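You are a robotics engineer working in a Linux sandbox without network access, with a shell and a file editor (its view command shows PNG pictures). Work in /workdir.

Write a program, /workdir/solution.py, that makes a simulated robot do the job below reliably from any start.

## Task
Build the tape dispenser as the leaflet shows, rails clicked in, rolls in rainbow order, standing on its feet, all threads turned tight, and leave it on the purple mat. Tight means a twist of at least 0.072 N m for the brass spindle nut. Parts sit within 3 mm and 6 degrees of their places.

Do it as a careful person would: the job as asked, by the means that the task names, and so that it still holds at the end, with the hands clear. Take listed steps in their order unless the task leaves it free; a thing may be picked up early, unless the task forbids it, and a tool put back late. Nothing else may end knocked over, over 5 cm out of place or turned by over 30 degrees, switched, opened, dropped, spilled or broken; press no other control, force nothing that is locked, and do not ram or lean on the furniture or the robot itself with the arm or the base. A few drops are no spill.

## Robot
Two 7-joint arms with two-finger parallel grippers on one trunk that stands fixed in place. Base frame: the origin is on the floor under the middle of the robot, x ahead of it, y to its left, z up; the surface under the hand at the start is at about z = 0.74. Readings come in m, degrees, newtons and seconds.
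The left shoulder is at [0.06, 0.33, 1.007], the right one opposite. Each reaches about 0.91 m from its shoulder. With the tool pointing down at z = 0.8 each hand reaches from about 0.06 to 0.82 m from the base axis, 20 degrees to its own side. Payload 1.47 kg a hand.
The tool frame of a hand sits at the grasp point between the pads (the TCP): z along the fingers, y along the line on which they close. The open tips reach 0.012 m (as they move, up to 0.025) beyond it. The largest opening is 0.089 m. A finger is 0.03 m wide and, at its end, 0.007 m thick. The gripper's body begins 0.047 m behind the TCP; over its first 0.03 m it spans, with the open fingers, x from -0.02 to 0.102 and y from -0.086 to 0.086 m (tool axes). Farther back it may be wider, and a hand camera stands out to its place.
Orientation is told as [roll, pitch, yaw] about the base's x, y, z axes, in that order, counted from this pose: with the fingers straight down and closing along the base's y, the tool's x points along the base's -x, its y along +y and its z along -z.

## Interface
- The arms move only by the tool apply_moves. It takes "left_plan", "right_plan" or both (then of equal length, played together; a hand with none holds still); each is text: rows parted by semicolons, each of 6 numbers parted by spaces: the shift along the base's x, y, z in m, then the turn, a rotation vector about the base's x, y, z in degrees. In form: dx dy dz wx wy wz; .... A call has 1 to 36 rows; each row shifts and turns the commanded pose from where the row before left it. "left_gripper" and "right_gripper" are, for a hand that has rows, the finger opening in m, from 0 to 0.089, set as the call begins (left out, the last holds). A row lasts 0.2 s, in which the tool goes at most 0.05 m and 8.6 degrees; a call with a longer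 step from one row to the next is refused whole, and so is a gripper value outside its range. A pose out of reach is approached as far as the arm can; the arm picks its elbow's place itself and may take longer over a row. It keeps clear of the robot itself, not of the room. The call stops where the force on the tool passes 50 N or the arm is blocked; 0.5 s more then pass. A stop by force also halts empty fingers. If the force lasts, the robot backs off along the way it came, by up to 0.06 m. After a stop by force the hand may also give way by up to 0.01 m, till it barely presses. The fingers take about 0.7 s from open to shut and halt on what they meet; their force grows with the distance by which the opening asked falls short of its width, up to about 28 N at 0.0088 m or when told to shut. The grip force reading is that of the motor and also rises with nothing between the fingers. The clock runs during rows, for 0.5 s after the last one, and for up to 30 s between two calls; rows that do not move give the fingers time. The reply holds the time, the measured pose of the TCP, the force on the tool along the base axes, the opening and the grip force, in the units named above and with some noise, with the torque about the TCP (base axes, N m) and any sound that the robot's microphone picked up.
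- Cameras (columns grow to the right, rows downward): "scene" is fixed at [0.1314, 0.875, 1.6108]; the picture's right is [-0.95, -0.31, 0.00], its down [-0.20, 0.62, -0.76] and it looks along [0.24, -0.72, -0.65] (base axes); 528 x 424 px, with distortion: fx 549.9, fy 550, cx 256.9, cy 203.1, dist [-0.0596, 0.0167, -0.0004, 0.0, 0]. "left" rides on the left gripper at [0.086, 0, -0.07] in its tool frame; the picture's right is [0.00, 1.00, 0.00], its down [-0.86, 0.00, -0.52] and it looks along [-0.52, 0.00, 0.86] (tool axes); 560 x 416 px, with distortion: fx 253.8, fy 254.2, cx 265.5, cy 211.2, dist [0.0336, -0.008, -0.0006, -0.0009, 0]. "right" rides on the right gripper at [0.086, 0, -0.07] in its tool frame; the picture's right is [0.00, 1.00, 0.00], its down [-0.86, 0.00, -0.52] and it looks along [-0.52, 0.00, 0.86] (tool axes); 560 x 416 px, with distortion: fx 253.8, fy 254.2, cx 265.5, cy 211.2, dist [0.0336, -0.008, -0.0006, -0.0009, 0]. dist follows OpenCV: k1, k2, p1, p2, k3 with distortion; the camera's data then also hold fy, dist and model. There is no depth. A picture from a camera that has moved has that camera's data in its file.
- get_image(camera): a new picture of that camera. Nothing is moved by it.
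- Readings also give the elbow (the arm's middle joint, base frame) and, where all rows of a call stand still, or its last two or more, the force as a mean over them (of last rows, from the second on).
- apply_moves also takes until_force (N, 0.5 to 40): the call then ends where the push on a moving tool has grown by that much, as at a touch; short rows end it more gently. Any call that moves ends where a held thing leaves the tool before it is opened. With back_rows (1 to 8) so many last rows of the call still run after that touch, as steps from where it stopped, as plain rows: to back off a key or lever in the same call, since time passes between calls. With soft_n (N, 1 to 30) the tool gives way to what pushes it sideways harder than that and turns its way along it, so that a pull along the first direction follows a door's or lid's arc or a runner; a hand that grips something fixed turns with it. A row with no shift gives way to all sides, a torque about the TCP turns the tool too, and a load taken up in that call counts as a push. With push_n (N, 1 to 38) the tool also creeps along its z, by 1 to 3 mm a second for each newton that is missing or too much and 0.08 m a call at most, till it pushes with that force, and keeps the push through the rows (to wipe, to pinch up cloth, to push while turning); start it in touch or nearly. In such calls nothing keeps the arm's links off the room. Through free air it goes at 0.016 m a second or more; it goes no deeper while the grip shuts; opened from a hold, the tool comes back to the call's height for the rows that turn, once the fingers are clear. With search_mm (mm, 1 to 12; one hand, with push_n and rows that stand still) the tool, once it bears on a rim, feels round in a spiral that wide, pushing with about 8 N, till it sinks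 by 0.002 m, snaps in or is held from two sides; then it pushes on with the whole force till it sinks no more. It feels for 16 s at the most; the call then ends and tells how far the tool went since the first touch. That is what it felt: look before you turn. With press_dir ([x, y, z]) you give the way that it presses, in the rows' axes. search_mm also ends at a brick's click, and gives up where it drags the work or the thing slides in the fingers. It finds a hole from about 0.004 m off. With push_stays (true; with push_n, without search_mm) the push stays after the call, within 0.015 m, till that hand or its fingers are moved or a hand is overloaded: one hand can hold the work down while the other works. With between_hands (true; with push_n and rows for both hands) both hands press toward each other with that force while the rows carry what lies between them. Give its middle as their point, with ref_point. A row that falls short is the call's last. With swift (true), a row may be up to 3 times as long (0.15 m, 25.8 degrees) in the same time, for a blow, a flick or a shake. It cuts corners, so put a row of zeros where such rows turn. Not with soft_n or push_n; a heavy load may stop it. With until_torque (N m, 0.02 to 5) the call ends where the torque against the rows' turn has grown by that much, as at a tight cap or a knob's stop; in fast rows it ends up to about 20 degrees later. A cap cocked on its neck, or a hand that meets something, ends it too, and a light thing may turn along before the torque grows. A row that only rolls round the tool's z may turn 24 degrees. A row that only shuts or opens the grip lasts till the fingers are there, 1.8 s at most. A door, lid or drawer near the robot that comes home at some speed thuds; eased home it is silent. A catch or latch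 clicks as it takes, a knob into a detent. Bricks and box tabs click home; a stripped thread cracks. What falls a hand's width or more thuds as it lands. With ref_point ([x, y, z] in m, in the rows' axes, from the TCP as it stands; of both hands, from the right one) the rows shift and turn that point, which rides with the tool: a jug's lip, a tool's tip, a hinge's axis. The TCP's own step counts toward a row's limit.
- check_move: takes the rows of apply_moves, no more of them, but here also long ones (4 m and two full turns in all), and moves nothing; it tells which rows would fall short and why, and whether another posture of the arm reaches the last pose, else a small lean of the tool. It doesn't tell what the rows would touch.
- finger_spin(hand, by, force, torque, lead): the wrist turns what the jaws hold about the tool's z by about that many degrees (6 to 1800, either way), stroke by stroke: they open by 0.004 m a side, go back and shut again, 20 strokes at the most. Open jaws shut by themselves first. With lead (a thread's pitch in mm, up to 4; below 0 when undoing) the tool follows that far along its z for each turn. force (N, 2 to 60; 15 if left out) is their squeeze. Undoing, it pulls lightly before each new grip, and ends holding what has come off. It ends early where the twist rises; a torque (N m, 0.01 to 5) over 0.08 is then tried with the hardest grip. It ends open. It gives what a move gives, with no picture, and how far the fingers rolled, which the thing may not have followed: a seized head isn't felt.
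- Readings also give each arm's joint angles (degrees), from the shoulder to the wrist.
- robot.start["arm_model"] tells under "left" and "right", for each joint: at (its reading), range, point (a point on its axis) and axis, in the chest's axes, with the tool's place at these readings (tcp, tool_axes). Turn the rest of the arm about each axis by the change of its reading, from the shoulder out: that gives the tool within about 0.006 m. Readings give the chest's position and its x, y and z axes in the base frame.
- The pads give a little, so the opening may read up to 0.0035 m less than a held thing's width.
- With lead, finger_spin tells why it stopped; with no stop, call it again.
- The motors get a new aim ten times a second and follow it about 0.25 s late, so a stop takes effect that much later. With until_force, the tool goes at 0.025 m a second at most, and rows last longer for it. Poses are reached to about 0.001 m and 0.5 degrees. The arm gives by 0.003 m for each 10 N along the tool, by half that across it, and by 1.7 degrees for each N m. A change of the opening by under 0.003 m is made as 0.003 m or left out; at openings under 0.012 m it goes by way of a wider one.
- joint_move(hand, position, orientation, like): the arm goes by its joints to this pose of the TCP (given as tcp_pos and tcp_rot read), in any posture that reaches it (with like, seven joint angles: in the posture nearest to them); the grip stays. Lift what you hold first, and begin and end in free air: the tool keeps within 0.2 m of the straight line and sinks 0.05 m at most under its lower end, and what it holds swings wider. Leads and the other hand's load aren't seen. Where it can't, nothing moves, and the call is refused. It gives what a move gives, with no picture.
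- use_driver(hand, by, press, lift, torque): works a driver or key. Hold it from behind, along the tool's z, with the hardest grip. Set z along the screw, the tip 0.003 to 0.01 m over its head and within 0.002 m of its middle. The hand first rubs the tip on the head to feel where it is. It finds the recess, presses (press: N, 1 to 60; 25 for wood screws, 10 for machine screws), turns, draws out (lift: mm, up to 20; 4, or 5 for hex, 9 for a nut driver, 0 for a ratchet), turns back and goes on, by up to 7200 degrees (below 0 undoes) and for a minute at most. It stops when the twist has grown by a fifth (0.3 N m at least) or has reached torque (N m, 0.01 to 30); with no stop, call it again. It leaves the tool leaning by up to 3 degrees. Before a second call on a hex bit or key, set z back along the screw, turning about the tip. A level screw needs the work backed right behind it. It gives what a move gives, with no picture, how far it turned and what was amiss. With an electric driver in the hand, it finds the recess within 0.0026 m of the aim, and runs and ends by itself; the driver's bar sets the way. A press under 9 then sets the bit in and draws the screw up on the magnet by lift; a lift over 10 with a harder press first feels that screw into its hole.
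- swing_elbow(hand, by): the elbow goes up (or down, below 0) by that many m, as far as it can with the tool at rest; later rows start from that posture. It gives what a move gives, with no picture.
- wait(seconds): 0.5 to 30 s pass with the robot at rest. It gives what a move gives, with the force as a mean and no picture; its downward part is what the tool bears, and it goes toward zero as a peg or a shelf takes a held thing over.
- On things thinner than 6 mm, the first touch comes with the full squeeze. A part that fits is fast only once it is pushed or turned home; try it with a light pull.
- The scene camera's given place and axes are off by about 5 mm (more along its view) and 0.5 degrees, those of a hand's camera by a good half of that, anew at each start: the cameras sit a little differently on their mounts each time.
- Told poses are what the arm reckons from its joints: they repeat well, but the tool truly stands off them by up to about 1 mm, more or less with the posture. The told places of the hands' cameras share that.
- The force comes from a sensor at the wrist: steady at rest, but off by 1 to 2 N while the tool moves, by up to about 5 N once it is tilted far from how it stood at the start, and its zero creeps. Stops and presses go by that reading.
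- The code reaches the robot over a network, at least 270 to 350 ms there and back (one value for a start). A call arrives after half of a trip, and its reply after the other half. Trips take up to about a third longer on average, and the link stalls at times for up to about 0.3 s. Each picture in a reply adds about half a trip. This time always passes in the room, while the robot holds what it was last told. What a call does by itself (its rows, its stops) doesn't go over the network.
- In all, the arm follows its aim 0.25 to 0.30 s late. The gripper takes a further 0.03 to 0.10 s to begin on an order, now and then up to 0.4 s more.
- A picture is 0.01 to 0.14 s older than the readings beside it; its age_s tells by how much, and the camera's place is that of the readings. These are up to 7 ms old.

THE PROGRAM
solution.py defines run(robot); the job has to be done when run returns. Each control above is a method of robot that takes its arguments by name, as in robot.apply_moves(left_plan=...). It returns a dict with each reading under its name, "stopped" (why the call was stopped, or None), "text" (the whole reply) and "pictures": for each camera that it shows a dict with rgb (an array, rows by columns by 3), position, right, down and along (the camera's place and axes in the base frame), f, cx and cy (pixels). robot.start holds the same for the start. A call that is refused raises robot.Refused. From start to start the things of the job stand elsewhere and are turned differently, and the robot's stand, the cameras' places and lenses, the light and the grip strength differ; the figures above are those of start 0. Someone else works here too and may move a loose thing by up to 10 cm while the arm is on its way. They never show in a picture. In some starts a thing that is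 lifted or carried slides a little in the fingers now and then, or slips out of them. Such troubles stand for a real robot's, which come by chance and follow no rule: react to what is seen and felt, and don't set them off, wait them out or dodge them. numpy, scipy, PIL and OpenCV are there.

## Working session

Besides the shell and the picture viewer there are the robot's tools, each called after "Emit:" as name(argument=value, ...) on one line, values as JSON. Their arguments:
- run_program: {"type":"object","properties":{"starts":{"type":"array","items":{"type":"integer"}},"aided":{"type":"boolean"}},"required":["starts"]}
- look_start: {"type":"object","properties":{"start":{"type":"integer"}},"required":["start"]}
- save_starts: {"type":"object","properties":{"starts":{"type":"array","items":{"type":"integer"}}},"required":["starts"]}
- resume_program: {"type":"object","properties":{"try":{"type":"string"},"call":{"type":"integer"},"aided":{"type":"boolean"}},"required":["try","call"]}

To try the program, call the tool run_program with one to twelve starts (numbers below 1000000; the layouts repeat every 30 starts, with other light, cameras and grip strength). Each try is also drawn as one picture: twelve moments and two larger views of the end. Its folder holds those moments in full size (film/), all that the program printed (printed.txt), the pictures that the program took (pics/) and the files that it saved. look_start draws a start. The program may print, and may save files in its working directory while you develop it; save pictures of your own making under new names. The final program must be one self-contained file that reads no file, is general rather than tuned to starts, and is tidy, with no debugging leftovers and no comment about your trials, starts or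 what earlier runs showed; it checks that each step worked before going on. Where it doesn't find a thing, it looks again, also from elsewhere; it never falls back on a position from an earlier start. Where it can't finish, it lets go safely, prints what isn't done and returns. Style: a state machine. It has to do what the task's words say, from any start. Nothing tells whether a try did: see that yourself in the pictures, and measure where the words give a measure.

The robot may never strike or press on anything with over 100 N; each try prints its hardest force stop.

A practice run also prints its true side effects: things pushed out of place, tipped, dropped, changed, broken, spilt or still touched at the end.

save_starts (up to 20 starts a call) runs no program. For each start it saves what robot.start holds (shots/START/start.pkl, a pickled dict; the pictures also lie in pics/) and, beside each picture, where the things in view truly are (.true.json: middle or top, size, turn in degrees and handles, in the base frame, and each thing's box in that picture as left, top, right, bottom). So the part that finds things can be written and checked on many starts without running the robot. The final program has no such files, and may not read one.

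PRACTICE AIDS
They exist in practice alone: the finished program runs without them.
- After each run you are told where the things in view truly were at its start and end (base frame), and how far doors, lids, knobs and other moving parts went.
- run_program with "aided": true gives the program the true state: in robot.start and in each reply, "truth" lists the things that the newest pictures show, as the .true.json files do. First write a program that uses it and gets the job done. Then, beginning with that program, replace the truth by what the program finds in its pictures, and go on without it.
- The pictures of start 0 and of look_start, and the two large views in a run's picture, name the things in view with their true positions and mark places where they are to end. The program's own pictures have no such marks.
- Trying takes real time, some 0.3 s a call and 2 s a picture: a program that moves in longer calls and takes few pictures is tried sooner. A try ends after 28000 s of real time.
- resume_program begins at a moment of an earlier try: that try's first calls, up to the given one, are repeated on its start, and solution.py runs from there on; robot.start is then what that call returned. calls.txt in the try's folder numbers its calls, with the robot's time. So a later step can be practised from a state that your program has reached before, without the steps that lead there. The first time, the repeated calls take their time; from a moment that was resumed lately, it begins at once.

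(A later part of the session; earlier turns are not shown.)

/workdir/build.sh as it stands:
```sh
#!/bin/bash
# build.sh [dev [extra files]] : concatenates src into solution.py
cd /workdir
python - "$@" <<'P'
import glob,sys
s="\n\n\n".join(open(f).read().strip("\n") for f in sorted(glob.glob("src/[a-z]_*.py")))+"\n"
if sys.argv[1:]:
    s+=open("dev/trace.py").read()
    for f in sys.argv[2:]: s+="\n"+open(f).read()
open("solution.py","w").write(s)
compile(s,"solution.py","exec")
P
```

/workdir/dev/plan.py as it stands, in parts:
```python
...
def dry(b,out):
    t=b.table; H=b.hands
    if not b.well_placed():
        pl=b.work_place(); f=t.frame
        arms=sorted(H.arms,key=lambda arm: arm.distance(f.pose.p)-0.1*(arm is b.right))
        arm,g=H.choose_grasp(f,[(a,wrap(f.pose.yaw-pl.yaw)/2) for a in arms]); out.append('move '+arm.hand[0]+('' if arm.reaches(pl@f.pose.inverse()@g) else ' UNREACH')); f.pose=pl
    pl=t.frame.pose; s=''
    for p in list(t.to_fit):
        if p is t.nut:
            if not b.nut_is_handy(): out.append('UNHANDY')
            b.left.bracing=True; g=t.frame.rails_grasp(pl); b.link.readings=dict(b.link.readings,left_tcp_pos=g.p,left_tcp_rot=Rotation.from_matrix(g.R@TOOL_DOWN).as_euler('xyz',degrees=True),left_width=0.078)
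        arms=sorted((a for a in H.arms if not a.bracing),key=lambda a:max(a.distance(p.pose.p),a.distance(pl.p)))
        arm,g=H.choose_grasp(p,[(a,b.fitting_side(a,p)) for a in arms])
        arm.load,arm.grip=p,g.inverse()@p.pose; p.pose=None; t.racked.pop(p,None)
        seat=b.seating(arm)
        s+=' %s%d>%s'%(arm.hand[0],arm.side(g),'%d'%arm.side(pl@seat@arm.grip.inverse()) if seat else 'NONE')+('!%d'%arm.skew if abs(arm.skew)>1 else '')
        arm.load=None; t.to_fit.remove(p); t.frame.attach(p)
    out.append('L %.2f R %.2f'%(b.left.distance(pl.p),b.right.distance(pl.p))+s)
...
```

```bash
cd /workdir && sed -i 's/nut_is_handy/nut_is_ready/' dev/plan.py && ./build.sh dev && cat src/a_geometry.py src/b_shapes.py
```

```text
"""Builds the washi tape dispenser with a two-armed robot.

The work is a state machine that follows the leaflet: rails, rolls, end plate, nut, and
then the dispenser is turned onto its feet. Parts are found in the hand cameras' pictures
by fitting their outlines. Lengths are in metres and angles in degrees unless noted.
"""
import collections
import contextlib
import copy
import enum
import functools
import itertools

import cv2
import numpy as np
from scipy.ndimage import gaussian_filter1d
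from scipy.optimize import minimize
from scipy.spatial import ConvexHull, cKDTree
from scipy.spatial.transform import Rotation

# ----------------------------------------------------------------------------- geometry

EX, EY, EZ = np.eye(3)
TOOL_DOWN = np.diag([-1.0, 1.0, -1.0])


def vec(*values):
    return np.array(values, float)


def norm(v):
    return np.linalg.norm(v, axis=-1)


def unit(v):
    return v / (norm(v)[..., None] + 1e-12)


def turn(rotvec):
    """Rotation matrix of a rotation vector in degrees."""
    return cv2.Rodrigues(np.radians(np.asarray(rotvec, float)))[0]


def rotvec_of(R):
    return Rotation.from_matrix(R).as_rotvec(degrees=True)


def wrap(angle, period=360.0):
    return (angle + period / 2) % period - period / 2


def bearing(v):
    return float(np.degrees(np.arctan2(v[1], v[0])))


def angle_between(a, b):
    return float(np.degrees(np.arccos(np.clip(unit(a) @ unit(b), -1, 1))))


def tool_axes(side, lean=0.0):
    """The tool pointing down with its camera at the bearing side, fingers leaning that way."""
    return turn(EZ * (side + 180)) @ TOOL_DOWN @ turn(EY * lean)


def swing_of(R):
    """The shortest turn that leans a tool from straight down to these axes."""
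    return unit(np.cross(-EZ, R[:, 2])) * angle_between(-EZ, R[:, 2])


def side_of(R):
    """The bearing of the tool's camera once the tool is swung back to straight down."""
    return bearing(turn(-swing_of(R)) @ R[:, 0])


class Pose:
    """A rigid placement. pose @ pose composes, pose(points) maps points out of the frame."""

    def __init__(self, p=(0, 0, 0), R=np.eye(3)):
        self.p, self.R = np.array(p, float), np.array(R, float)

    def __call__(self, points):
        return np.asarray(points, float) @ self.R.T + self.p

    def __matmul__(self, other):
        return Pose(self(other.p), self.R @ other.R)

    def inverse(self):
        return Pose(-self.p @ self.R, self.R.T)

    def shifted(self, shift):
        return Pose(self.p + shift, self.R)

    def raised(self, height):
        return self.shifted(EZ * height)

    def turned(self, rotvec, pivot=None):
        R, pivot = turn(rotvec), self.p if pivot is None else pivot
        return Pose(pivot + R @ (self.p - pivot), R @ self.R)

    def backed(self, distance):
        return self.shifted(-distance * self.axis)

    @property
    def axis(self):
        return self.R[:, 2]

    @property
    def yaw(self):
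        return bearing(self.R[:, 0])

    @property
    def tilt(self):
        return angle_between(self.axis, EZ)


# ------------------------------------------------------------------------------- shapes

MAT_TOP, MAT_THICK = 0.752, 0.012
PLATE_THICK = 0.012
RAIL_HOLES = (vec(0.033, -0.015, 0), vec(-0.033, -0.015, 0))
FOOT_EDGE, HEAD_EDGE = -0.030, 0.024
SPINDLE_SHOULDER, SPINDLE_TOP = 0.120, 0.141
RAIL_LENGTH, RAIL_SEAT = 0.126, 0.004
SOCKETS = (vec(0, 0.028, RAIL_SEAT), vec(0, -0.028, RAIL_SEAT))
RAILS_WIDTH = 0.078
BLOCK_TOP = 0.036
ROLL_RADIUS, ROLL_HEIGHT = 0.020, 0.015
NUT_HEIGHT, NUT_PITCH = 0.014, 0.001
RAINBOW = ("red", "orange", "yellow", "green", "teal", "blue", "purple")

# Middle and half width of hue, and least saturation, in a picture balanced on the mat.
COLOURS = {
    "red": (354, 15, 0.30), "orange": (26, 11, 0.36), "yellow": (51, 13, 0.26),
    "green": (112, 32, 0.18), "teal": (178, 22, 0.20), "blue": (226, 20, 0.28),
    "purple": (272, 20, 0.30), "wood": (14, 19, 0.17), "brass": (38, 20, 0.38),
}


def ring(radius, z, n=36):
    a = np.arange(n) * 2 * np.pi / n
    return np.c_[radius * np.cos(a), radius * np.sin(a), np.full(n, z)]


def rounded(corners, radius):
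    """A convex polygon with its corners rounded."""
    corners, points = np.array(corners, float), []
    for i, corner in enumerate(corners):
        a, b = unit(corners[i - 1] - corner), unit(corners[(i + 1) % len(corners)] - corner)
        half = np.arccos(a @ b) / 2
        middle = corner + unit(a + b) * radius / np.sin(half)
        first, last = (corner + d * radius / np.tan(half) - middle for d in (a, b))
        points += [middle + radius * unit(first + (last - first) * t) for t in np.linspace(0, 1, 5)]
    return np.array(points)


class Solid:
    """A convex piece of a thing. A flat one is a mark on a face, such as a rim."""

    def __init__(self, vertices, colour=None, flat=False):
        self.vertices, self.colour, self.flat = np.array(vertices, float), colour, flat
        if not flat:
            self.planes = np.unique(np.round(ConvexHull(self.vertices).equations, 6), axis=0)

    def crossing(self, eye, points):
        """Whether the rays from eye (at 0) through points (at 1) meet the solid, and where."""
        gap = self.planes[:, :3] @ eye + self.planes[:, 3] + 1e-4
        rate = (points - eye) @ self.planes[:, :3].T
        t = -gap / np.where(np.abs(rate) < 1e-12, 1e-12, rate)
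        enter = np.where(rate < 0, t, -np.inf).max(1)
        leave = np.where(rate >= 0, t, np.inf).min(1)
        return (enter < leave) & (leave > 0), enter

    def moved(self, pose):
        solid = copy.copy(self)
        solid.vertices = pose(self.vertices)
        if not self.flat:
            normals = self.planes[:, :3] @ pose.R.T
            solid.planes = np.c_[normals, self.planes[:, 3] - normals @ pose.p]
        return solid

    def faces(self, eye):
        """Whether it shows to the eye. A mark does from the side on which its corners run anticlockwise."""
        a, b, c = self.vertices[:3]
        return not self.flat or np.cross(b - a, c - b) @ (eye - a) > 0


def lathe(profile, colour=None):
    return Solid(np.vstack([ring(r, z) for r, z in profile]), colour)


def disc(radius, z, colour=None):
    return Solid(ring(radius, z), colour, flat=True)


def prism(outline, low, high, colour=None):
    return Solid(np.vstack([np.c_[outline, np.full(len(outline), z)] for z in (low, high)]), colour)


def box(xs, ys, zs, colour=None):
    return Solid([(x, y, z) for x in xs for y in ys for z in zs], colour)


def placed(shape, pose):
    return [solid.moved(pose) for solid in shape]


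PLATE_OUTLINE = rounded([(-0.050, FOOT_EDGE), (0.050, FOOT_EDGE), (0.046, -0.006), (0.018, HEAD_EDGE),
                         (-0.018, HEAD_EDGE), (-0.046, -0.006)], 0.0047)
SPINDLE_PROFILE = [(0.0115, PLATE_THICK), (0.0115, 0.1167), (0.010, 0.1185)]
SPINDLE = [lathe(SPINDLE_PROFILE)]
PLATE = [prism(PLATE_OUTLINE, 0, PLATE_THICK, "wood")]
FRAME = PLATE + [lathe(SPINDLE_PROFILE, "wood"),
                 lathe([(0.005, 0.1185), (0.005, 0.1306), (0.004, 0.1316)], "wood"),
                 lathe([(0.003, 0.1316), (0.003, SPINDLE_TOP - 0.001), (0.002, SPINDLE_TOP)], "brass")]
RAIL = [lathe([(0.006, 0.008), (0.006, 0.116)]),
        lathe([(0.004, 0.116), (0.004, 0.123), (0.0026, RAIL_LENGTH)]),
        lathe([(0.003, 0.0), (0.004, 0.002), (0.004, 0.008)])]
# A rail mirrors what is around it. Only what faces up has a colour of its own.
LYING_RAIL = [lathe([(0.0055, 0.010), (0.0055, 0.115)], "grey"), lathe([(0.004, 0.0), (0.004, 0.008)], "dark"), RAIL[1]]
STANDING_RAIL = [lathe([(0.006, 0.115), (0.006, 0.117), (0.003, RAIL_LENGTH)], "grey")]
TENON = np.vstack([ring(0.002, z, 8) for z in (-0.002, 0.001, 0.004, 0.007)])
BLOCK = [box((-0.015, 0.015), (-0.05, 0.05), (0, BLOCK_TOP), "wood")]
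NUT = [lathe([(0.0108, 0), (0.0108, NUT_HEIGHT - 0.0008), (0.010, NUT_HEIGHT)], "brass"),
       disc(0.010, NUT_HEIGHT, "brass")]
ROLLS = {colour: [lathe([(ROLL_RADIUS, 0), (ROLL_RADIUS, ROLL_HEIGHT)], colour), disc(0.0133, ROLL_HEIGHT)]
         for colour in RAINBOW + ("black",)}
ENVELOPE = [prism(PLATE_OUTLINE, 0, SPINDLE_SHOULDER + PLATE_THICK + NUT_HEIGHT)]
FOOTPRINT = np.array([(x, FOOT_EDGE, z) for x in (-0.05, 0.05) for z in (0, SPINDLE_SHOULDER + PLATE_THICK)])

FULL_OPEN = 0.089


def tip_reach(opening):
    """How far the finger tips lie beyond the TCP: the fingers swing on links."""
    return 0.055 * np.sqrt(1 - (opening / 0.110 - 0.149) ** 2) - 0.0290


@functools.lru_cache(maxsize=64)
def fingers(opening):
    """The fingers in the tool's frame, and the links that carry them."""
    tip, blades, links = tip_reach(opening), [], []
    root = tip - 0.040
    pad = rounded([(-0.0149, root), (0.0149, root), (0.0149, tip - 0.0015), (-0.0149, tip - 0.0015)], 0.0032)
    back = rounded([(-0.0156, root), (0.0156, root), (0.0156, tip), (-0.0156, tip)], 0.004)
    for sign in (-1, 1):
        def across(*depths):
            return [sign * (opening / 2 + d) for d in depths]
        blades += [Solid([(x, y, z) for x, z in pad for y in across(0.0002, 0.0022)], "dark"),
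                   Solid([(x, y, z) for x, z in back for y in across(0.0022, 0.0075)], "dark"),
                   box((-0.0062, 0.0062), across(0.0022, 0.0154), (root, tip - 0.0106), "dark")]
        knuckle = [(y, z) for y in across(0.002, 0.030) for z in (tip - 0.051, tip - 0.039)]
        pivots = [(sign * y, -0.067) for y in (0.005, 0.068 + 0.2 * opening)]
        links.append(Solid([(x, y, z) for x in (-0.018, 0.018) for y, z in knuckle + pivots]))
    return blades, links


def slab(outline, half_width):
    """A piece of the gripper from its outline as seen along the closing line."""
    return Solid([(x, y, z) for x, z in outline for y in (-half_width, half_width)])


BODY = [slab([(-0.020, -0.047), (0.031, -0.047), (0.038, -0.15), (-0.038, -0.15)], 0.051),
        slab([(0.073, -0.078), (0.098, -0.064), (0.109, -0.089), (0.086, -0.105), (0.033, -0.130)], 0.015),
        slab([(-0.057, -0.080), (-0.030, -0.080), (-0.030, -0.125), (-0.057, -0.125)], 0.025),
        lathe([(0.055, -0.30), (0.055, -0.145)])]


def gripper(opening):
    return sum(fingers(opening), BODY)


def cloud(shape, spacing=0.005):
    """Points along the edges of a shape's pieces, for telling how near it comes to the hand."""
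    points = []
    for solid in shape:
        if not solid.flat:
            for triangle in solid.vertices[ConvexHull(solid.vertices).simplices]:
                for a, b in zip(triangle, np.roll(triangle, 1, 0)):
                    points.append(np.linspace(a, b, 2 + int(norm(b - a) / spacing)))
    points = np.vstack(points)
    return points[np.unique(np.round(points / spacing), axis=0, return_index=True)[1]]


def clearance(solids, pose, points):
    """The least distance from the solids, placed at the pose, to the points (0.1 at most)."""
    local, least = pose.inverse()(points), 0.1
    for solid in solids:
        if not solid.flat:
            near = local[((local > solid.vertices.min(0) - least) & (local < solid.vertices.max(0) + least)).all(1)]
            if len(near):
                least = min(least, (near @ solid.planes[:, :3].T + solid.planes[:, 3]).max(1).min())
    return least


def lowest(solids, pose):
    return min(pose(solid.vertices)[:, 2].min() for solid in solids)


def above(solids, level):
    """The corners of what stands out above a level, of each upright solid that does."""
    return [np.maximum(solid.vertices, (-np.inf, -np.inf, level)) for solid in solids
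            if solid.vertices[:, 2].max() > level]
```

```bash
cd /workdir && cat src/c_vision.py src/d_search.py
```

```text
# ------------------------------------------------------------------------------- vision

MAT_COLOUR = vec(0.78, 0.70, 0.84)
PALM = box((-0.03, 0.036), (-0.04, 0.04), (-0.066, -0.060))


def mat_colour(rgb):
    """The colour that the mat has in a picture. White paper under a blue cast is lilac too, but less so."""
    r, g, b = cv2.split(rgb)
    pixels = rgb[(b > 1.02 * g) & (b < 1.4 * g) & (r > 0.97 * g) & (r < 1.3 * g) & (g > 0.3) & (b < 0.99)]
    if len(pixels) < 0.02 * g.size:
        return MAT_COLOUR
    lilac = (pixels[:, 0] + pixels[:, 2]) / (2 * pixels[:, 1])
    return np.median(pixels[lilac > np.percentile(lilac, 98) - 0.09], 0)


class View:
    """One picture of a hand's camera, which sits at mount in the frame of the tool."""

    def __init__(self, picture, tool, opening, mount):
        self.tool, self.opening, self.mount = tool, opening, mount
        self.focal = vec(picture["f"], picture.get("fy", picture["f"]))
        self.centre = vec(picture["cx"], picture["cy"])
        self.dist = np.array(picture.get("dist", np.zeros(5)), float)
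        rgb = picture["rgb"].astype(np.float32) / 255
        self.size = vec(rgb.shape[1], rgb.shape[0])
        self.light = rgb ** 2.2
        smooth = cv2.GaussianBlur(rgb, (0, 0), 0.8)
        r, g, b = cv2.split(smooth)
        balanced = (smooth * MAT_COLOUR / mat_colour(smooth[:int(0.9 * len(smooth))])).astype(np.float32)
        self.hue, self.saturation, self.value = cv2.split(cv2.cvtColor(balanced, cv2.COLOR_RGB2HSV))
        self.lilac = balanced @ vec(0.5, -1, 0.5) / (self.value + 0.05)
        self.glare = (r > 0.93) & (g > 0.93) & (g > (r + b) / 2 - 0.02)
        self.masks = {}
        self.free = self.unhidden(sum(fingers(opening), []))

    @property
    def camera(self):
        return self.tool @ self.mount

    def covered(self, bodies):
        """The pixels that convex bodies with these corners cover, with a margin."""
        hidden = np.zeros(self.hue.shape, np.uint8)
        for corners in bodies:
            cv2.fillConvexPoly(hidden, cv2.convexHull(self.project(corners).round().astype(np.int32)), 1)
        return cv2.dilate(hidden, np.ones((7, 7))) > 0

    def unhidden(self, solids):
        """The pixels that neither these solids of the tool nor the gripper's body cover."""
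        hidden = self.covered(self.tool(solid.vertices) for solid in solids + [PALM])
        hidden[:4] = hidden[:, :4] = hidden[:, -4:] = hidden[int(0.92 * len(hidden)):] = True
        return ~hidden

    def without(self, solids, level=0.0):
        """The same view with the pixels left out that these solids cover where they rise above the level."""
        view = copy.copy(self)
        view.free = self.free & ~self.covered(above(solids, level))
        return view

    def project(self, points, camera=None):
        camera = camera or self.camera
        c = (points - camera.p) @ camera.R
        depth = np.maximum(c[..., 2], 1e-3)
        x, y = np.clip(c[..., 0] / depth, -1.8, 1.8), np.clip(c[..., 1] / depth, -1.8, 1.8)
        k1, k2, p1, p2, k3 = self.dist
        r2 = x * x + y * y
        gain = 1 + r2 * (k1 + r2 * (k2 + r2 * k3))
        u = x * gain + 2 * p1 * x * y + p2 * (r2 + 2 * x * x)
        v = y * gain + p1 * (r2 + 2 * y * y) + 2 * p2 * x * y
        return np.stack([u, v], -1) * self.focal + self.centre

    def on_level(self, pixels, z=MAT_TOP):
        """Where the rays of these pixels meet the height z."""
        K = np.array([[self.focal[0], 0, self.centre[0]], [0, self.focal[1], self.centre[1]], [0, 0, 1]])
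        xy = cv2.undistortPoints(np.asarray(pixels, float).reshape(-1, 1, 2), K, self.dist).reshape(-1, 2)
        camera = self.camera
        rays = np.c_[xy, np.ones(len(xy))] @ camera.R.T
        return camera.p + rays * ((z - camera.p[2]) / np.minimum(rays[:, 2], -1e-3))[:, None]

    def at(self, image, pixels):
        index = np.clip(np.round(pixels), 0, self.size - 1).astype(int)
        return image[index[..., 1], index[..., 0]]

    def mask(self, colour):
        if colour not in self.masks:
            hue, saturation, value = self.hue, self.saturation, self.value
            if colour == "dark":
                mask = (value < 0.42) & (saturation * value < 0.09) & ((value < 0.28) | (self.lilac < 0.07))
            elif colour == "black":
                mask = (value < 0.52) & (saturation * value < 0.09) & ((value < 0.28) | (self.lilac < 0.105))
            elif colour == "grey":
                greyer = cv2.morphologyEx(self.lilac, cv2.MORPH_BLACKHAT, np.ones((25, 25))) > 0.045
                mask = (greyer | (self.lilac < 0.06)) & (saturation < 0.15) & (value > 0.35)
            elif colour == "mat":
                mask = (np.abs(wrap(hue - 280)) < 50) & (saturation < 0.28) & (self.lilac > 0.065) & (value > 0.3)
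                mask &= self.mask("black") == 0
            else:
                middle, half_width, least = COLOURS[colour]
                mask = (np.abs(wrap(hue - middle)) < half_width) & (saturation > least) & (value > 0.1)
                mask &= saturation * value > (0.12 if colour in RAINBOW else 0.05)
                if colour == "brass":
                    mask |= self.glare | (np.abs(hue - 52) < 18) & (value > 0.8) & (self.lilac < 0.02)
            self.masks[colour] = mask.astype(np.float32)
        return self.masks[colour]

    def mat_area(self):
        """The pixels within the mat's outline."""
        if "area" not in self.masks:
            mat = cv2.morphologyEx((self.mask("mat") * self.free).astype(np.uint8), cv2.MORPH_OPEN, np.ones((9, 9)))
            _, labels, stats, _ = cv2.connectedComponentsWithStats(mat)
            sizes = stats[:, cv2.CC_STAT_AREA] * (np.arange(len(stats)) > 0)
            points = cv2.findNonZero((sizes[labels] > max(0.2 * sizes.max(), 2000)).astype(np.uint8))
            self.masks["area"] = np.zeros_like(mat)
            if points is not None:
                cv2.fillConvexPoly(self.masks["area"], cv2.convexHull(points), 1)
        return self.masks["area"]

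    def share(self, points, colour=None):
        """The share of these points that are in sight and, if one is given, show the colour."""
        return float(self.at(self.free * self.mask(colour) if colour else self.free, self.project(points)).mean())

    def outline(self, shape, pose, around=(), free=None):
        """Points on the shape's visible outline: in its frame, as pixels, their normals, colours and tolerances."""
        camera, found = self.camera, []
        eye = pose.inverse()(camera.p)
        for solid in shape:
            local = (camera.inverse() @ pose)(solid.vertices)
            if local[:, 2].min() < 0.015 or not solid.faces(eye):
                continue
            first = cv2.convexHull((1000 * local[:, :2] / local[:, 2:]).astype(np.float32), returnPoints=False)[:, 0]
            second = np.roll(first, -1)
            pixels = self.project(pose(solid.vertices))
            sides = pixels[second] - pixels[first]
            ends = np.r_[0, np.cumsum(norm(sides))]
            along = np.arange(1.0, ends[-1], max(2.0, ends[-1] / 150))
            i = np.searchsorted(ends, along) - 1
            part = ((along - ends[i]) / norm(sides)[i])[:, None]
            points = solid.vertices[first[i]] * (1 - part) + solid.vertices[second[i]] * part
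            pixels = self.project(pose(points))
            keep = self.at(self.free if free is None else free, pixels)
            for other in shape:
                if other is not solid and not other.flat:
                    met, enter = other.crossing(eye, points)
                    alike = other.colour == solid.colour and not solid.flat
                    keep &= ~(met & (alike | (enter < 0.998)))
            for other in around:
                if not other.flat:
                    met, enter = other.crossing(camera.p, pose(points))
                    keep &= ~(met & (enter < 0.998))
            normals = unit(sides[i]) @ [[0, -1], [1, 0]]
            colours = np.full(len(points), str(solid.colour), "U8")
            tolerances = np.maximum(0.8, 0.0005 * self.focal[0] / norm(points - eye))
            found.append([column[keep] for column in (points, pixels, normals, colours, tolerances)])
        return [np.concatenate(column) for column in zip(*found)] if found else [np.zeros((0, 3))] * 5

    def edges(self, pixels, normals, colours, reach):
        """The likeliest edge along each normal: its distance in pixels and its strength."""
        step = 0.25 if reach < 4 else 0.5
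        t = np.arange(-reach - 4, reach + 4.01, step)
        sideways = normals @ [[0, 1], [-1, 0]]
        grid = pixels[:, None] + normals[:, None] * t[None, :, None]

        def profile(image, offset=0.0):
            at = (grid + offset * sideways[:, None]).astype(np.float32)
            return cv2.remap(image, at[..., 0], at[..., 1], cv2.INTER_LINEAR, borderMode=cv2.BORDER_REPLICATE)

        light = sum(profile(self.light, offset) for offset in (-1, 0, 1)) / 3
        change = gaussian_filter1d(light, 0.7 / step, axis=1, order=1) / step
        level = gaussian_filter1d(light, 2.5 / step, axis=1) + 0.004
        shade = (change * unit(level)).sum(2)
        size = norm(change - 0.5 * shade[..., None] * unit(level))
        peak = (size >= np.roll(size, 1, 1)) & (size > np.roll(size, -1, 1)) & (np.abs(t) <= reach)
        strength = size / norm(level) ** 0.55
        merit = np.minimum(strength, 0.08) * peak * np.exp(-0.5 * (t / reach) ** 2)
        merit[np.isin(colours, ("wood", "dark", "black"))[:, None] & (change[..., 2] < 0.15 * norm(change))] *= 0.1
        for colour in set(colours) - {"None"}:
            rows, shift = colours == colour, int((3.5 if colour == "wood" else 2.5) / step)
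            inside = gaussian_filter1d(profile(self.mask(colour))[rows], 1 / step, axis=1)
            merit[rows] *= 0.2 + np.clip(np.roll(inside, shift, 1) - np.roll(inside, -shift, 1), 0, 1)
        rows, best = np.arange(len(pixels)), np.clip(merit.argmax(1), 1, len(t) - 2)
        a, b, c = (size[rows, best + k] for k in (-1, 0, 1))
        fine = np.clip((a - c) / (2 * (a - 2 * b + c) - 1e-12), -1, 1)
        return t[best] + step * fine, np.where(merit[rows, best] > 0, strength[rows, best], 0)


def spread(shift, tilt=0.0, yaw=0.0, height=None):
    """How far a fit may move a thing from its guess: x, y, z and turns about them."""
    return vec(shift, shift, shift if height is None else height, tilt, tilt, yaw)


ON_MAT = spread(0.02, yaw=20, height=0.0)
PERCHED = spread(0.0015, tilt=1.5, yaw=2, height=0.004)
ADRIFT = spread(0.02, tilt=15, yaw=20, height=0.01)
FIXED = spread(0.0)
MOUNT_SPREAD = spread(0.008, 0.3, 0.3)


class Match:
    """A fitted pose. support is the share of its visible outline, of count points, that lies on edges."""

    def __init__(self, pose, support, count):
        self.pose, self.support, self.count = pose, support, count

    def merit(self, count):
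        """The support, if it rests on so many points at least."""
        return self.support if self.count >= count else 0.0


def fit(views, shape, guess, freedom, reaches=(8, 5, 3, 2, 1.5), around=(), axes=np.eye(3), pivot=(0, 0, 0)):
    """Fit a shape's outline to the edges in the views. freedom counts in axes, about the shape's pivot."""
    pivot = guess(pivot)

    def pose_of(x):
        return guess.turned(axes @ (x[3:] * freedom[3:]), pivot).shifted(axes @ (x[:3] * freedom[:3]))

    def trace(x):
        return [(view,) + tuple(view.outline(shape, pose_of(x), around)) for view in views]

    def project(x, view, points):
        return view.project(pose_of(x)(points))

    x, support, count = snap_to_edges(trace, project, freedom > 0, reaches)
    return Match(pose_of(x), support, count)


def snap_to_edges(trace, project, active, reaches):
    """Move the unknowns x, each of prior spread 1, until the traced outlines lie on edges."""
    x, support, count = np.zeros(len(active)), 0.0, 0
    steps = np.eye(len(x))[active] * 1e-3
    for reach in reaches:
        found = []
        for view, points, pixels, normals, colours, tolerances in trace(x):
            if len(points):
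                moves = [((project(x + s, view, points) - pixels) * normals).sum(1) / 1e-3 for s in steps]
                slopes = np.reshape(moves, (len(steps), len(points))).T
                found.append((*view.edges(pixels, normals, colours, reach), slopes, tolerances))
        if not found:
            return x, 0.0, 0
        error, strength, J, tolerance = (np.concatenate(column) for column in zip(*found))
        trust, move = np.clip(strength / 0.025, 0, 1) ** 2, np.zeros(len(steps))
        for width in np.geomspace(reach, max(reach / 5, 0.35), 6):
            weight = trust / (1 + ((error - J @ move) / width) ** 2) ** 2 / max(width, 1.0) ** 2
            move = np.linalg.solve((J.T * weight) @ J + np.eye(len(steps)), J.T @ (weight * error) - x[active])
        x[active] += move
        support, count = float(np.mean((np.abs(error - J @ move) < tolerance) & (strength > 0.008))), len(error)
    return x, support, count


def calibrate(views, shape=None, guess=None):
    """Find where the views' camera sits on the tool: from the fingers and, if given, a thing on the mat."""
    mount = views[0].mount
    freedom = np.r_[MOUNT_SPREAD, FIXED if shape is None else spread(0.01, yaw=5, height=0.003)]

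    def mount_of(x):
        return mount @ Pose(x[:3] * freedom[:3], turn(x[3:6] * freedom[3:6]))

    def pose_of(x):
        return guess.turned(x[9:] * freedom[9:]).shifted(x[6:9] * freedom[6:9])

    def trace(x):
        traces = []
        for view in views:
            view.mount = mount_of(x)
            blades, links = fingers(view.opening)
            points, *rest = view.outline(blades, view.tool, free=view.unhidden(links))
            traces.append((view, np.c_[view.tool(points), np.zeros(len(points))], *rest))
            if shape is not None:
                points, *rest = view.outline(shape, pose_of(x))
                traces.append((view, np.c_[points, np.ones(len(points))], *rest))
        return traces

    def project(x, view, points):
        world = pose_of(x)(points[:, :3]) if points[0, 3] else points[:, :3]
        return view.project(world, view.tool @ mount_of(x))

    reaches = (24, 16, 10, 6, 4, 2.5, 1.5, 1.5) if shape is None else (4, 2.5, 1.5, 1.5)
    x, support, count = snap_to_edges(trace, project, freedom > 0, reaches)
    for view in views:
        view.mount = mount_of(x)
        view.free = view.unhidden(sum(fingers(view.opening), []))
    return Match(mount_of(x), support, count), None if shape is None else pose_of(x)

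# ------------------------------------------------------------------------------- search


def templates(view, shape, pose):
    """For each colour of a shape, weights that favour it where it shows and not around the shape."""
    solids = [solid for solid in placed(shape, pose) if solid.faces(view.camera.p)]
    solids.sort(key=lambda solid: -norm(solid.vertices - view.camera.p).max())
    hulls = [cv2.convexHull(view.project(solid.vertices).astype(np.float32))[:, 0] for solid in solids]
    low = np.floor(np.vstack(hulls).min(0)).astype(int) - 6
    width, height = np.minimum(np.ceil(np.vstack(hulls).max(0)).astype(int) + 7 - low, 700)
    colours, labels = list({solid.colour: None for solid in solids}), np.zeros((height, width), np.uint8)
    for solid, hull in zip(solids, hulls):
        corners = np.round((hull - low) * 16).astype(np.int32)
        cv2.fillConvexPoly(labels, corners, 1 + colours.index(solid.colour), shift=4)
    whole = np.minimum(labels, 1)
    rim = cv2.dilate(whole, np.ones((11, 11))) - cv2.dilate(whole, np.ones((3, 3)))
    areas = {colour: cv2.erode(np.uint8(labels == 1 + i), np.ones((3, 3)))
             for i, colour in enumerate(colours) if colour}
    total = sum(np.sqrt(area.sum()) for area in areas.values())
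    return low, {colour: np.float32((area / area.sum() - rim / max(rim.sum(), 1)) * np.sqrt(area.sum()) / total)
                 for colour, area in areas.items() if area.any()}


def likeness(view, shape, pose, roam=0):
    """How well its colours fill the shape (1 at best) if it may roam by so many pixels, and its shift."""
    low, weights = templates(view, shape, pose)
    scores = np.zeros((2 * roam + 1, 2 * roam + 1), np.float32)
    for colour, weight in weights.items():
        size = (weight.shape[1] + 2 * roam, weight.shape[0] + 2 * roam)
        window = cv2.warpAffine((view.mask(colour) - 0.5) * view.free, np.c_[np.eye(2), roam - low], size)
        scores += cv2.matchTemplate(window, weight, cv2.TM_CCORR)
    _, best, _, place = cv2.minMaxLoc(scores)
    return best, np.array(place) - roam


def blobs(mask):
    """The middles and the sizes, in pixels, of the largest patches of a mask."""
    _, _, stats, middles = cv2.connectedComponentsWithStats(
        cv2.morphologyEx(mask.astype(np.uint8), cv2.MORPH_OPEN, np.ones((2, 2))))
    areas = stats[:, cv2.CC_STAT_AREA]
    return [(middles[i], np.sqrt(areas[i])) for i in np.argsort(-areas[1:])[:10] + 1 if 25 <= areas[i] < 30000]


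def search(view, shape, anchors, rests, patches):
    """The likeliest poses of a shape that lies in one of its rests, with one of its anchors on a patch."""
    guesses = []
    for middle, size in patches:
        tried = []
        for rest, anchor in itertools.product(rests, anchors):
            level = MAT_TOP + rest(anchor)[2]
            start = view.on_level(middle, level)[0]
            pose = rest.shifted(start - rest(anchor))
            score, shift = likeness(view, shape, pose, roam=12 + int(size / 3))
            tried.append((score, pose.shifted(view.on_level(middle + shift, level)[0] - start)))
        guesses += likeliest(tried, 2)
    return [pose for _, pose in likeliest(guesses, 5)]


def likeliest(guesses, count):
    return [guess for guess in sorted(guesses, key=lambda guess: -guess[0])[:count] if guess[0] > 0.4]


def climb(views, shape, guess, freedom, pivot):
    """Move a shape from a guess to where its colours fill it best."""
    steps = np.diag(freedom)[freedom > 0] / 8

    def pose_of(x):
        return guess.turned((x @ steps)[3:], guess(pivot)).shifted((x @ steps)[:3])

    def cost(x):
        return 0.002 * x @ x - np.mean([likeness(view, shape, pose_of(x))[0] for view in views])

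    start = np.vstack([np.zeros(len(steps)), np.eye(len(steps))])
    options = dict(initial_simplex=start, maxfev=18 * len(steps))
    return pose_of(minimize(cost, start[0], method="Nelder-Mead", options=options).x)


def resting(shape, tilt=(0, 0, 0), step=360, span=360):
    """The poses in which a shape, tilted so, lies on level ground: one for each step of yaw."""
    poses = [Pose(R=turn(EZ * yaw) @ turn(tilt)) for yaw in range(0, span, step)]
    return [pose.raised(-lowest(shape, pose)) for pose in poses]
```

```bash
cd /workdir && cat src/e_arm.py src/f_parts.py
```

```text
# --------------------------------------------------------------------------------- arms

CAMERA_MOUNT = Pose((0.086, 0, -0.07), turn(EY * -31.1) @ turn(EZ * 90))


class Setback(Exception):
    """A step did not work and has to be tried again."""


class Kinematics:
    """One arm's chain of joints, from the model that the robot tells."""

    def __init__(self, model, chest):
        self.at, self.limits = np.array(model["at"]), np.array(model["range"])
        self.points, self.axes = chest(model["point"]), unit(np.array(model["axis"])) @ chest.R.T
        self.tool = chest @ Pose(model["tcp"], Rotation.from_matrix(np.array(model["tool_axes"]).T).as_matrix())
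        self.shoulder = self.points[0]
        self.sense = np.sign(self.axes[0, 2])

    def forward(self, angles):
        link, points, axes = Pose(), [], []
        for axis, point, change in zip(self.axes, self.points, angles - self.at):
            points.append(link(point))
            axes.append(link.R @ axis)
            link = link @ Pose().turned(axis * change, point)
        return link @ self.tool, np.array(points), np.array(axes)

    def heading(self, pose):
        return bearing(pose.p - self.shoulder)

    def approach(self, angles, pose):
        """Move all joints but the third toward a pose. Gives the angles and whether they got there."""
        angles, free = angles.copy(), [0, 1, 3, 4, 5, 6]
        for _ in range(25):
            tool, points, axes = self.forward(angles)
            error = np.r_[pose.p - tool.p, 0.3 * np.radians(rotvec_of(pose.R @ tool.R.T))]
            if norm(error) < 5e-4:
                return angles, True
            J = np.hstack([np.cross(axes, tool.p - points), 0.3 * axes])[free].T
            step = np.degrees(np.linalg.solve(J.T @ J + 1e-4 * np.eye(6), J.T @ error))
            angles[free] += step * min(1.0, 25 / np.abs(step).max())
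        return angles, False

    def solve(self, pose):
        """Joint angles for a pose with the elbow straight up, or None where that is not easy to reach."""
        heading, swing = self.heading(pose), swing_of(pose.R)
        angles = vec(self.sense * heading, 10, 0, 120, 0, 50, -self.sense * wrap(side_of(pose.R) - heading))
        wrist = pose.backed(0.25).p
        for share in np.linspace(1, 0, 1 + int(norm(swing) // 15))[:-1]:
            angles, _ = self.approach(angles, pose.turned(-swing * share, (pose.p + wrist) / 2))
        angles, there = self.approach(angles, pose)
        inside = (angles > self.limits[:, 0] + 12) & (angles < self.limits[:, 1] - 12)
        wrist = self.forward(angles)[1][5]
        roomy = wrist[2] > MAT_TOP + 0.09 and wrist[0] > 0.12 and angles[1] > -72 and angles[3] > 48
        return angles if there and inside.all() and roomy else None


class Link:
    """The line to the robot. It keeps the latest readings and the sounds heard."""

    def __init__(self, robot):
        self.robot, self.readings, self.sounds = robot, robot.start, ""

    def call(self, control, **arguments):
        try:
            self.readings = getattr(self.robot, control)(**arguments)
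        except self.robot.Refused as refusal:
            raise Setback(f"the robot refused a move: {refusal}")
        self.sounds += " ".join(line for line in self.readings["text"].splitlines() if line.startswith("heard"))
        return self.readings["stopped"]


class Arm:
    """One arm. target is its commanded pose; load is the part that it holds, at grip in the tool's frame."""

    def __init__(self, link, hand):
        self.link, self.hand, start = link, hand, link.robot.start
        chest = Pose(start["chest position"], np.array(start["chest axes"]).T)
        self.kinematics = Kinematics(start["arm_model"][hand], chest)
        self.rest = Pose(self.kinematics.shoulder * (1, 1.4, 0) + (0.27, 0, 1.0), tool_axes(0))
        self.mount, self.tuned = CAMERA_MOUNT, False
        self.load = self.grip = self.span = None
        self.bracing = False
        self.target = self.pose

    def reading(self, name):
        return np.array(self.link.readings[f"{self.hand}_{name}"])

    @property
    def pose(self):
        return Pose(self.reading("tcp_pos"),
                    Rotation.from_euler("xyz", self.reading("tcp_rot"), degrees=True).as_matrix() @ TOOL_DOWN)

    @property
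    def width(self):
        return float(self.reading("width"))

    @property
    def twisted(self):
        """Whether the upper arm has rolled far from where the elbow is straight up."""
        return abs(self.reading("joint angles")[2]) > 75

    @property
    def held(self):
        """Where the load is."""
        return self.pose @ self.grip

    @property
    def skew(self):
        """The lean that the tool has when its load is upright."""
        return bearing((-self.grip.axis[2], self.grip.axis[0]))

    def solids(self, opening=0.0):
        """The gripper and its load, in the tool's frame."""
        return gripper(round(max(self.width, opening), 3)) + (placed(self.load.shape, self.grip) if self.load else [])

    def facing(self, point, side, lean=0.0):
        """The tool's pose at a point with the camera on that side of the arm's heading."""
        return Pose(point, tool_axes(self.kinematics.heading(Pose(point)) + side, lean))

    def side(self, pose):
        """On which side of the arm's heading the camera is at this pose of the tool."""
        return wrap(side_of(pose.R) - self.kinematics.heading(pose))

    def reaches(self, *poses):
        return all(self.kinematics.solve(pose) is not None for pose in poses)

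    def distance(self, point):
        return norm((point - self.kinematics.shoulder)[..., :2])

    def view(self, picture):
        return View(picture, self.pose, self.width, self.mount)

    def look(self):
        return self.view(self.link.robot.get_image(camera=self.hand)["pictures"][self.hand])

    def play(self, poses, opening=None, **options):
        """Command one row for each pose. Gives why the rows were stopped, or None."""
        if opening is not None:
            options[f"{self.hand}_gripper"] = float(opening)
        for first in range(0, len(poses), 36):
            chain = [self.target] + poses[first:first + 36]
            rows = [np.r_[b.p - a.p, rotvec_of(b.R @ a.R.T)] for a, b in zip(chain, chain[1:])]
            plan = ";".join(" ".join(f"{value:.6f}" for value in row) for row in rows)
            stopped = self.link.call("apply_moves", **{f"{self.hand}_plan": plan}, **options)
            self.target = chain[-1]
            if stopped:
                way, off = unit(chain[-1].p - chain[0].p), self.pose.p - chain[-1].p
                on_line = norm(off - way * (way @ off)) < 0.003 and "measured one" not in stopped
                on_line &= norm(rotvec_of(self.pose.R @ chain[-1].R.T)) < 1.5
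                self.target = chain[-1].shifted(way * (way @ off)) if on_line else self.pose
            self.check_load()
            if stopped:
                return stopped
        return None

    def seize(self, part, grip):
        """Count what the fingers have shut on as the load."""
        part.lose()
        self.load, self.grip, self.span, part.held = part, grip, self.width, True

    def unload(self):
        part, self.load = self.load, None
        part.lose(self.held)
        return part

    def check_load(self):
        if self.load and self.width < self.span - 0.004:
            raise Setback(f"the {self.unload().name} slipped out of the fingers")

    def release(self, play):
        """Let go of the load. Where it is has to be seen afterwards."""
        self.unload()
        self.set_jaws(min(self.span + play, FULL_OPEN))

    def go(self, *goals, step=0.03, opening=None, still=1, **options):
        """Go straight through the goals, by at most step in a row."""
        poses = [self.target]
        for goal in goals:
            last = poses[-1]
            shift, rotation = goal.p - last.p, rotvec_of(goal.R @ last.R.T)
            count = int(max(np.ceil(norm(shift) / step - 1e-3), np.ceil(norm(rotation) / 8.3 - 1e-3)))
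            poses += [last.turned(rotation * t).shifted(shift * t) for t in np.linspace(0, 1, count + 1)[1:]]
        return self.play(poses[1:] + poses[-1:] * still, opening, **options)

    def feel(self, goal, force, step=0.002):
        """Go slowly to the goal. Tells whether the tool met something on the way."""
        return self.go(goal, step=step, still=0, until_force=force) is not None

    def aim(self, goal, point):
        """Bring a point that rides with the tool closely to where the goal puts it."""
        self.go(goal, step=0.015)
        for _ in range(2):
            miss = (goal(point) - self.pose(point)) * (1, 1, 0)
            if norm(miss) > 0.0008:
                self.target = self.target.shifted(-0.6 * miss)
                self.go(goal)

    def screw(self, angle, step, sink=0.0, pivot=None, **options):
        """Turn about the plumb line through the pivot, clockwise from above, and sink meanwhile."""
        shares = np.linspace(0, 1, int(np.ceil(abs(angle) / step)) + 1)[1:]
        return self.play([self.target.turned(-EZ * angle * t, pivot).raised(-sink * t) for t in shares], **options)

    def set_jaws(self, opening):
        self.play([self.target] * 4, opening)

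    def jump(self, pose):
        """Go by the joints, which also brings the elbow up."""
        angles = Rotation.from_matrix(pose.R @ TOOL_DOWN).as_euler("xyz", degrees=True)
        self.link.call("joint_move", hand=self.hand, position=pose.p.tolist(), orientation=angles.tolist(),
                       like=self.kinematics.solve(pose).tolist())
        self.target = pose

    def line(self, goal, step):
        """Poses from here to the goal, rolling the way that keeps the wrist within its range."""
        ends = []
        for pose in (self.target, goal):
            heading = self.kinematics.heading(pose)
            ends.append(np.r_[pose.p, swing_of(pose.R), heading + wrap(side_of(pose.R) - heading)])
        change = ends[1] - ends[0]
        count = int(max(1, np.ceil(norm(change[:3]) / step), np.ceil(norm(change[3:]) / 8)))
        return [Pose(v[:3], turn(v[3:6]) @ tool_axes(v[6])) for v in np.linspace(*ends, count + 1)]
# -------------------------------------------------------------------------------- parts


def pinch(point, R, width, beyond, ground=MAT_TOP):
    """The tool's pose that has the point between the fingers, their tips so far beyond it and off the ground."""
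    pose = Pose(point - (tip_reach(width) - beyond) * R[:, 2], R)
    return pose.raised(max(0.0, ground + 0.002 - lowest(fingers(width)[0], pose)))


def spindle_merit(views, pose):
    """How well a spindle shows on a plate, which is all that tells the bare frame from the end plate."""
    return fit(views, SPINDLE, pose, spread(0.001), reaches=(2,)).merit(6)


class Part:
    """A thing of the kit. Its pose is None while it is held or lost; seat is where it belongs on the frame.

    A stray is a part that has been lost, and may have come to lie in any way.
    """

    width = 0.0                # how thick it is between the fingers
    play = 0.014               # how much wider than that the jaws open
    pivot = vec(0, 0, 0.008)   # where the fingers hold it
    sides = range(0, 360, 15)  # the turns about its axis with which the hand can hold it
    skews = (0, -15, 15, -30, 30, -45, 45, 90)   # the angles between its axis and the fingers, the best first
    most_skew = 18             # the largest of them with which it can be fitted
    laid_tilt = 0              # how its axis is tilted when it is put down
    spins = range(0, 360, 10)  # the turns about its axis with which it fits its seat
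    entry = SPINDLE_TOP        # the height on the frame at which it begins to mate
    hover = 0.018              # how high it is carried over the bare mat
    standoff = 0.015           # how far it is held aside to leave the view of its seat free
    slack = vec(0.0006, 0.0003, 0.0006, 0.3, 0.4, 0.5)   # how far it sits otherwise in the fingers than planned

    def __init__(self, name, shape, seat=None):
        self.name, self.shape, self.seat = name, shape, seat
        self.colour, self.points = shape[0].colour, cloud(shape)
        self.anchors = [shape[0].vertices.mean(0)]
        self.rests, self.tumbles = resting(shape), []
        self.pose = self.last_seen = None
        self.held = self.stray = False

    @property
    def lost(self):
        return self.pose is None and not self.held

    def lose(self, near=None):
        self.pose, self.last_seen = None, near or self.pose or self.last_seen
        self.held, self.stray = False, bool(self.tumbles)

    def marks(self, pose):
        """The coloured pieces by which it is known at such a pose, and where a patch of them has its middle."""
        return self.shape, self.anchors

    def rate(self, views, guess, freedom):
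        """Fit it about a guess. Gives how well its outline and its colour show there, up to 1, and the pose."""
        match = fit(views, self.shape, guess, freedom, pivot=self.anchors[0])
        return np.sqrt(match.merit(15) * self.fill(views, match.pose)), match.pose

    def fill(self, views, pose):
        """How well its colours fill what is in sight of it at a pose, from 0 to 1."""
        marks = self.marks(pose)[0]
        fills = [likeness(view, marks, pose)[0] / max(view.share(pose(self.points)), 0.4) for view in views]
        return np.clip(np.mean(fills), 0, 1)

    def is_unmistakable(self, views, pose):
        return True

    def axes(self):
        return self.pose.R

    def holds(self, skew):
        """The points that the fingers may take at this skew, and how far their tips go beyond them."""
        return [(self.pivot, 0.0055), (self.pivot, 0.002)]

    def grasps(self, skew):
        """The tool's poses that hold it at this skew, with the fingers pointing down or not far from it."""
        ground = min(MAT_TOP, lowest(self.shape, self.pose))
        turns = [self.axes() @ tool_axes(side, skew) for side in self.sides]
        return [pinch(self.pose(point), R, self.width, beyond, ground)
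                for R in turns if R[2, 2] < -0.57 and abs(R[2, 1]) < (0.1 if skew else 0.4)
                for point, beyond in self.holds(skew)]


class Round(Part):
    """A part that is the same all round its axis."""

    def __init__(self, name, shape, seat=None):
        super().__init__(name, shape, seat)
        self.width = round(2 * self.points[:, 0].max(), 3)

    def axes(self):
        """Its axes, turned about its own one so that y is level."""
        return turn(EZ * bearing(self.pose.axis + 1e-6 * EX)) @ turn(EY * self.pose.tilt)


class Roll(Round):
    def __init__(self, colour, seat=None):
        super().__init__(f"{colour} roll", ROLLS[colour], seat)
        if seat:
            self.tumbles = [resting(self.shape, EY * 30, 45), resting(self.shape, EY * 90, 20)]


class Nut(Round):
    """A cap nut. Its two ends are alike but for the hole."""

    skews = (0, -15, 15, -30, 30, 90, -60, -45, -135, -90, 180)

    def __init__(self):
        super().__init__("nut", NUT, Pose((0, 0, SPINDLE_SHOULDER + PLATE_THICK)))
        self.tumbles = [resting(self.shape, EY * 90, 20, 180)]

    def rate(self, views, guess, freedom):
        merit, pose = super().rate(views, guess, freedom)
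        flipped = pose @ Pose(EZ * NUT_HEIGHT, turn(EX * 180))
        votes = sum(self.hole_vote(view, pose) - self.hole_vote(view, flipped) for view in views)
        return merit, pose if votes + 0.1 * pose.axis @ (self.pose or pose).axis > 0 else flipped

    @staticmethod
    def hole_vote(view, pose):
        """Above 0 where the underside at this pose shows a hole, below 0 where it is plain, 0 where it is unseen."""
        middle, face = (pose(ring(radius, 0)) for radius in (0.0015, 0.0065))
        facing = -pose.axis @ unit(view.camera.p - pose.p)
        if facing < 0.25 or view.share(face) < 0.8 or view.at(view.glare, view.project(face)).mean() > 0.3:
            return 0.0
        darkest, usual = (view.at(view.value, view.project(points)) for points in (middle, face))
        return facing if darkest.min() < 0.75 * np.median(usual) else -facing


class Rail(Round):
    play, pivot, skews, most_skew, laid_tilt = 0.018, vec(0, 0, 0.111), (0, -45, 90, -90), 55, 90
    entry, standoff, slack = PLATE_THICK, 0.0, vec(0.0007, 0.0003, 0.002, 0.3, 1, 0)

    def __init__(self, name, hole):
        super().__init__(name, RAIL, Pose(hole + EZ * RAIL_SEAT))
        self.colour, self.tumbles = "grey", [resting(self.shape, EY * 90, 6)]

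    def marks(self, pose):
        return (LYING_RAIL, self.anchors) if pose.tilt > 45 else (STANDING_RAIL, [EZ * 0.119])

    def rate(self, views, guess, freedom):
        """Seen from the side, a standing rail has only its outline to go by, and a lying one only its colours."""
        if guess.tilt < 45:
            match = fit(views, self.shape, guess, freedom, pivot=self.anchors[0])
            return max(match.merit(60), np.sqrt(match.merit(15) * self.fill(views, match.pose))), match.pose
        pose = climb(views, LYING_RAIL, guess, freedom, self.anchors[0])
        ends = [sum(view.share(pose(TENON + EZ * z), "dark") for view in views) for z in (0, RAIL_LENGTH - 0.008)]
        return self.fill(views, pose) * (ends[0] > ends[1] + 0.08), pose

    def holds(self, skew):
        if skew == 0:
            return [(self.pivot, 0.026)]
        return [(EZ * z, 0.004) for z in ((0.095, 0.08) if abs(skew) < self.most_skew else (0.063, 0.10, 0.025))]


class Plate(Part):
    width, play, sides, spins, standoff = HEAD_EDGE - FOOT_EDGE, 0.016, (0, 180), (0,), 0.045
    pivot = vec(0, (HEAD_EDGE + FOOT_EDGE) / 2, 0.0075)

    def __init__(self):
        super().__init__("end plate", PLATE, Pose((0, 0, SPINDLE_SHOULDER)))
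        self.rests = resting(self.shape, step=20)
        tilts = [EX * angle for angle in (20, -20, 55, -55, 90, -90)] + [EY * 12, EY * -12, vec(-61.4, 65.8, 0)]
        self.tumbles = [resting(self.shape, tilt, 20) for tilt in tilts]

    def is_unmistakable(self, views, pose):
        return spindle_merit(views, pose) < 0.45


class Block(Part):
    def __init__(self):
        super().__init__("rail block", BLOCK)
        self.rests = resting(self.shape, step=20, span=180)


class Frame(Part):
    """The frame with all that has been fitted to it."""

    width, play, pivot, skews, hover = 0.023, 0.022, vec(0, 0, 0.095), (0,), 0.008

    def __init__(self):
        super().__init__("frame", FRAME)
        self.rests = resting(self.shape, step=20)
        self.firm, self.loose, self.fitted = FRAME, [], []

    def rate(self, views, guess, freedom):
        """Lying rails mirror too much to go by. From the side, the arm's own errors show as height and tilt."""
        shape = [solid for solid in self.firm if solid.colour or guess.tilt < 45]
        around = placed([solid for solid in self.shape if solid not in shape], guess)
        if views[-1].tool.tilt < 150:
            freedom = freedom + spread(0.0, tilt=0.5, height=0.002)
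        match = fit(views, shape, guess, freedom, around=around)
        shift = (match.pose.p - guess.p) * (1, 1, 0)
        return match.merit(40), guess.turned(EZ * (match.pose.yaw - guess.yaw)).shifted(shift)

    def is_unmistakable(self, views, pose):
        return bool(self.loose) or spindle_merit(views, pose) > 0.65

    def attach(self, part):
        """Take a fitted part into the frame's shape. It may cover what the frame was lifted by."""
        solids = placed(part.shape, part.seat)
        self.fitted.append(part)
        self.shape = self.shape + solids
        self.points = np.vstack([self.points, part.seat(part.points)])
        if isinstance(part, Roll):
            self.loose = self.loose + solids
        else:
            self.firm = self.firm + solids
        if isinstance(part, Roll) and part.seat.p[2] > 0.065:
            self.width, self.pivot = 0.010, vec(0, 0, 0.126)
        elif isinstance(part, Plate):
            self.width, self.pivot = 0.006, vec(0, 0, 0.139)
            self.anchors.append(part.seat(part.anchors[0]))
        elif isinstance(part, Nut):
            self.width, self.pivot = part.width, part.seat(part.pivot)
            self.rests += resting(self.shape, EX * 90, 15)

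    def ledges(self):
        """The heights on it at which a falling part may come to rest."""
        stack = PLATE_THICK + ROLL_HEIGHT * sum(isinstance(part, Roll) for part in self.fitted)
        covered = any(isinstance(part, Plate) for part in self.fitted)
        return [SPINDLE_SHOULDER + PLATE_THICK] if covered else [stack, SPINDLE_SHOULDER]

    @staticmethod
    def rails_grasp(pose):
        """The grasp of both rails from the side that ends on top, with the camera below."""
        return pinch(pose((0, RAIL_HOLES[0][1], 0.086)), tool_axes(pose.yaw + 90, -67), RAILS_WIDTH, 0.0045)

    @staticmethod
    def tipping(pose):
        """The poses by which it is turned onto its feet on the spot, just above the mat."""
        poses = [pose.turned(pose.R[:, 0] * angle, pose((0, 0, 0.07))) for angle in np.linspace(0, 90, 19)]
        return [step.raised(MAT_TOP + 0.004 - step(FOOTPRINT)[:, 2].min()) for step in poses]
```

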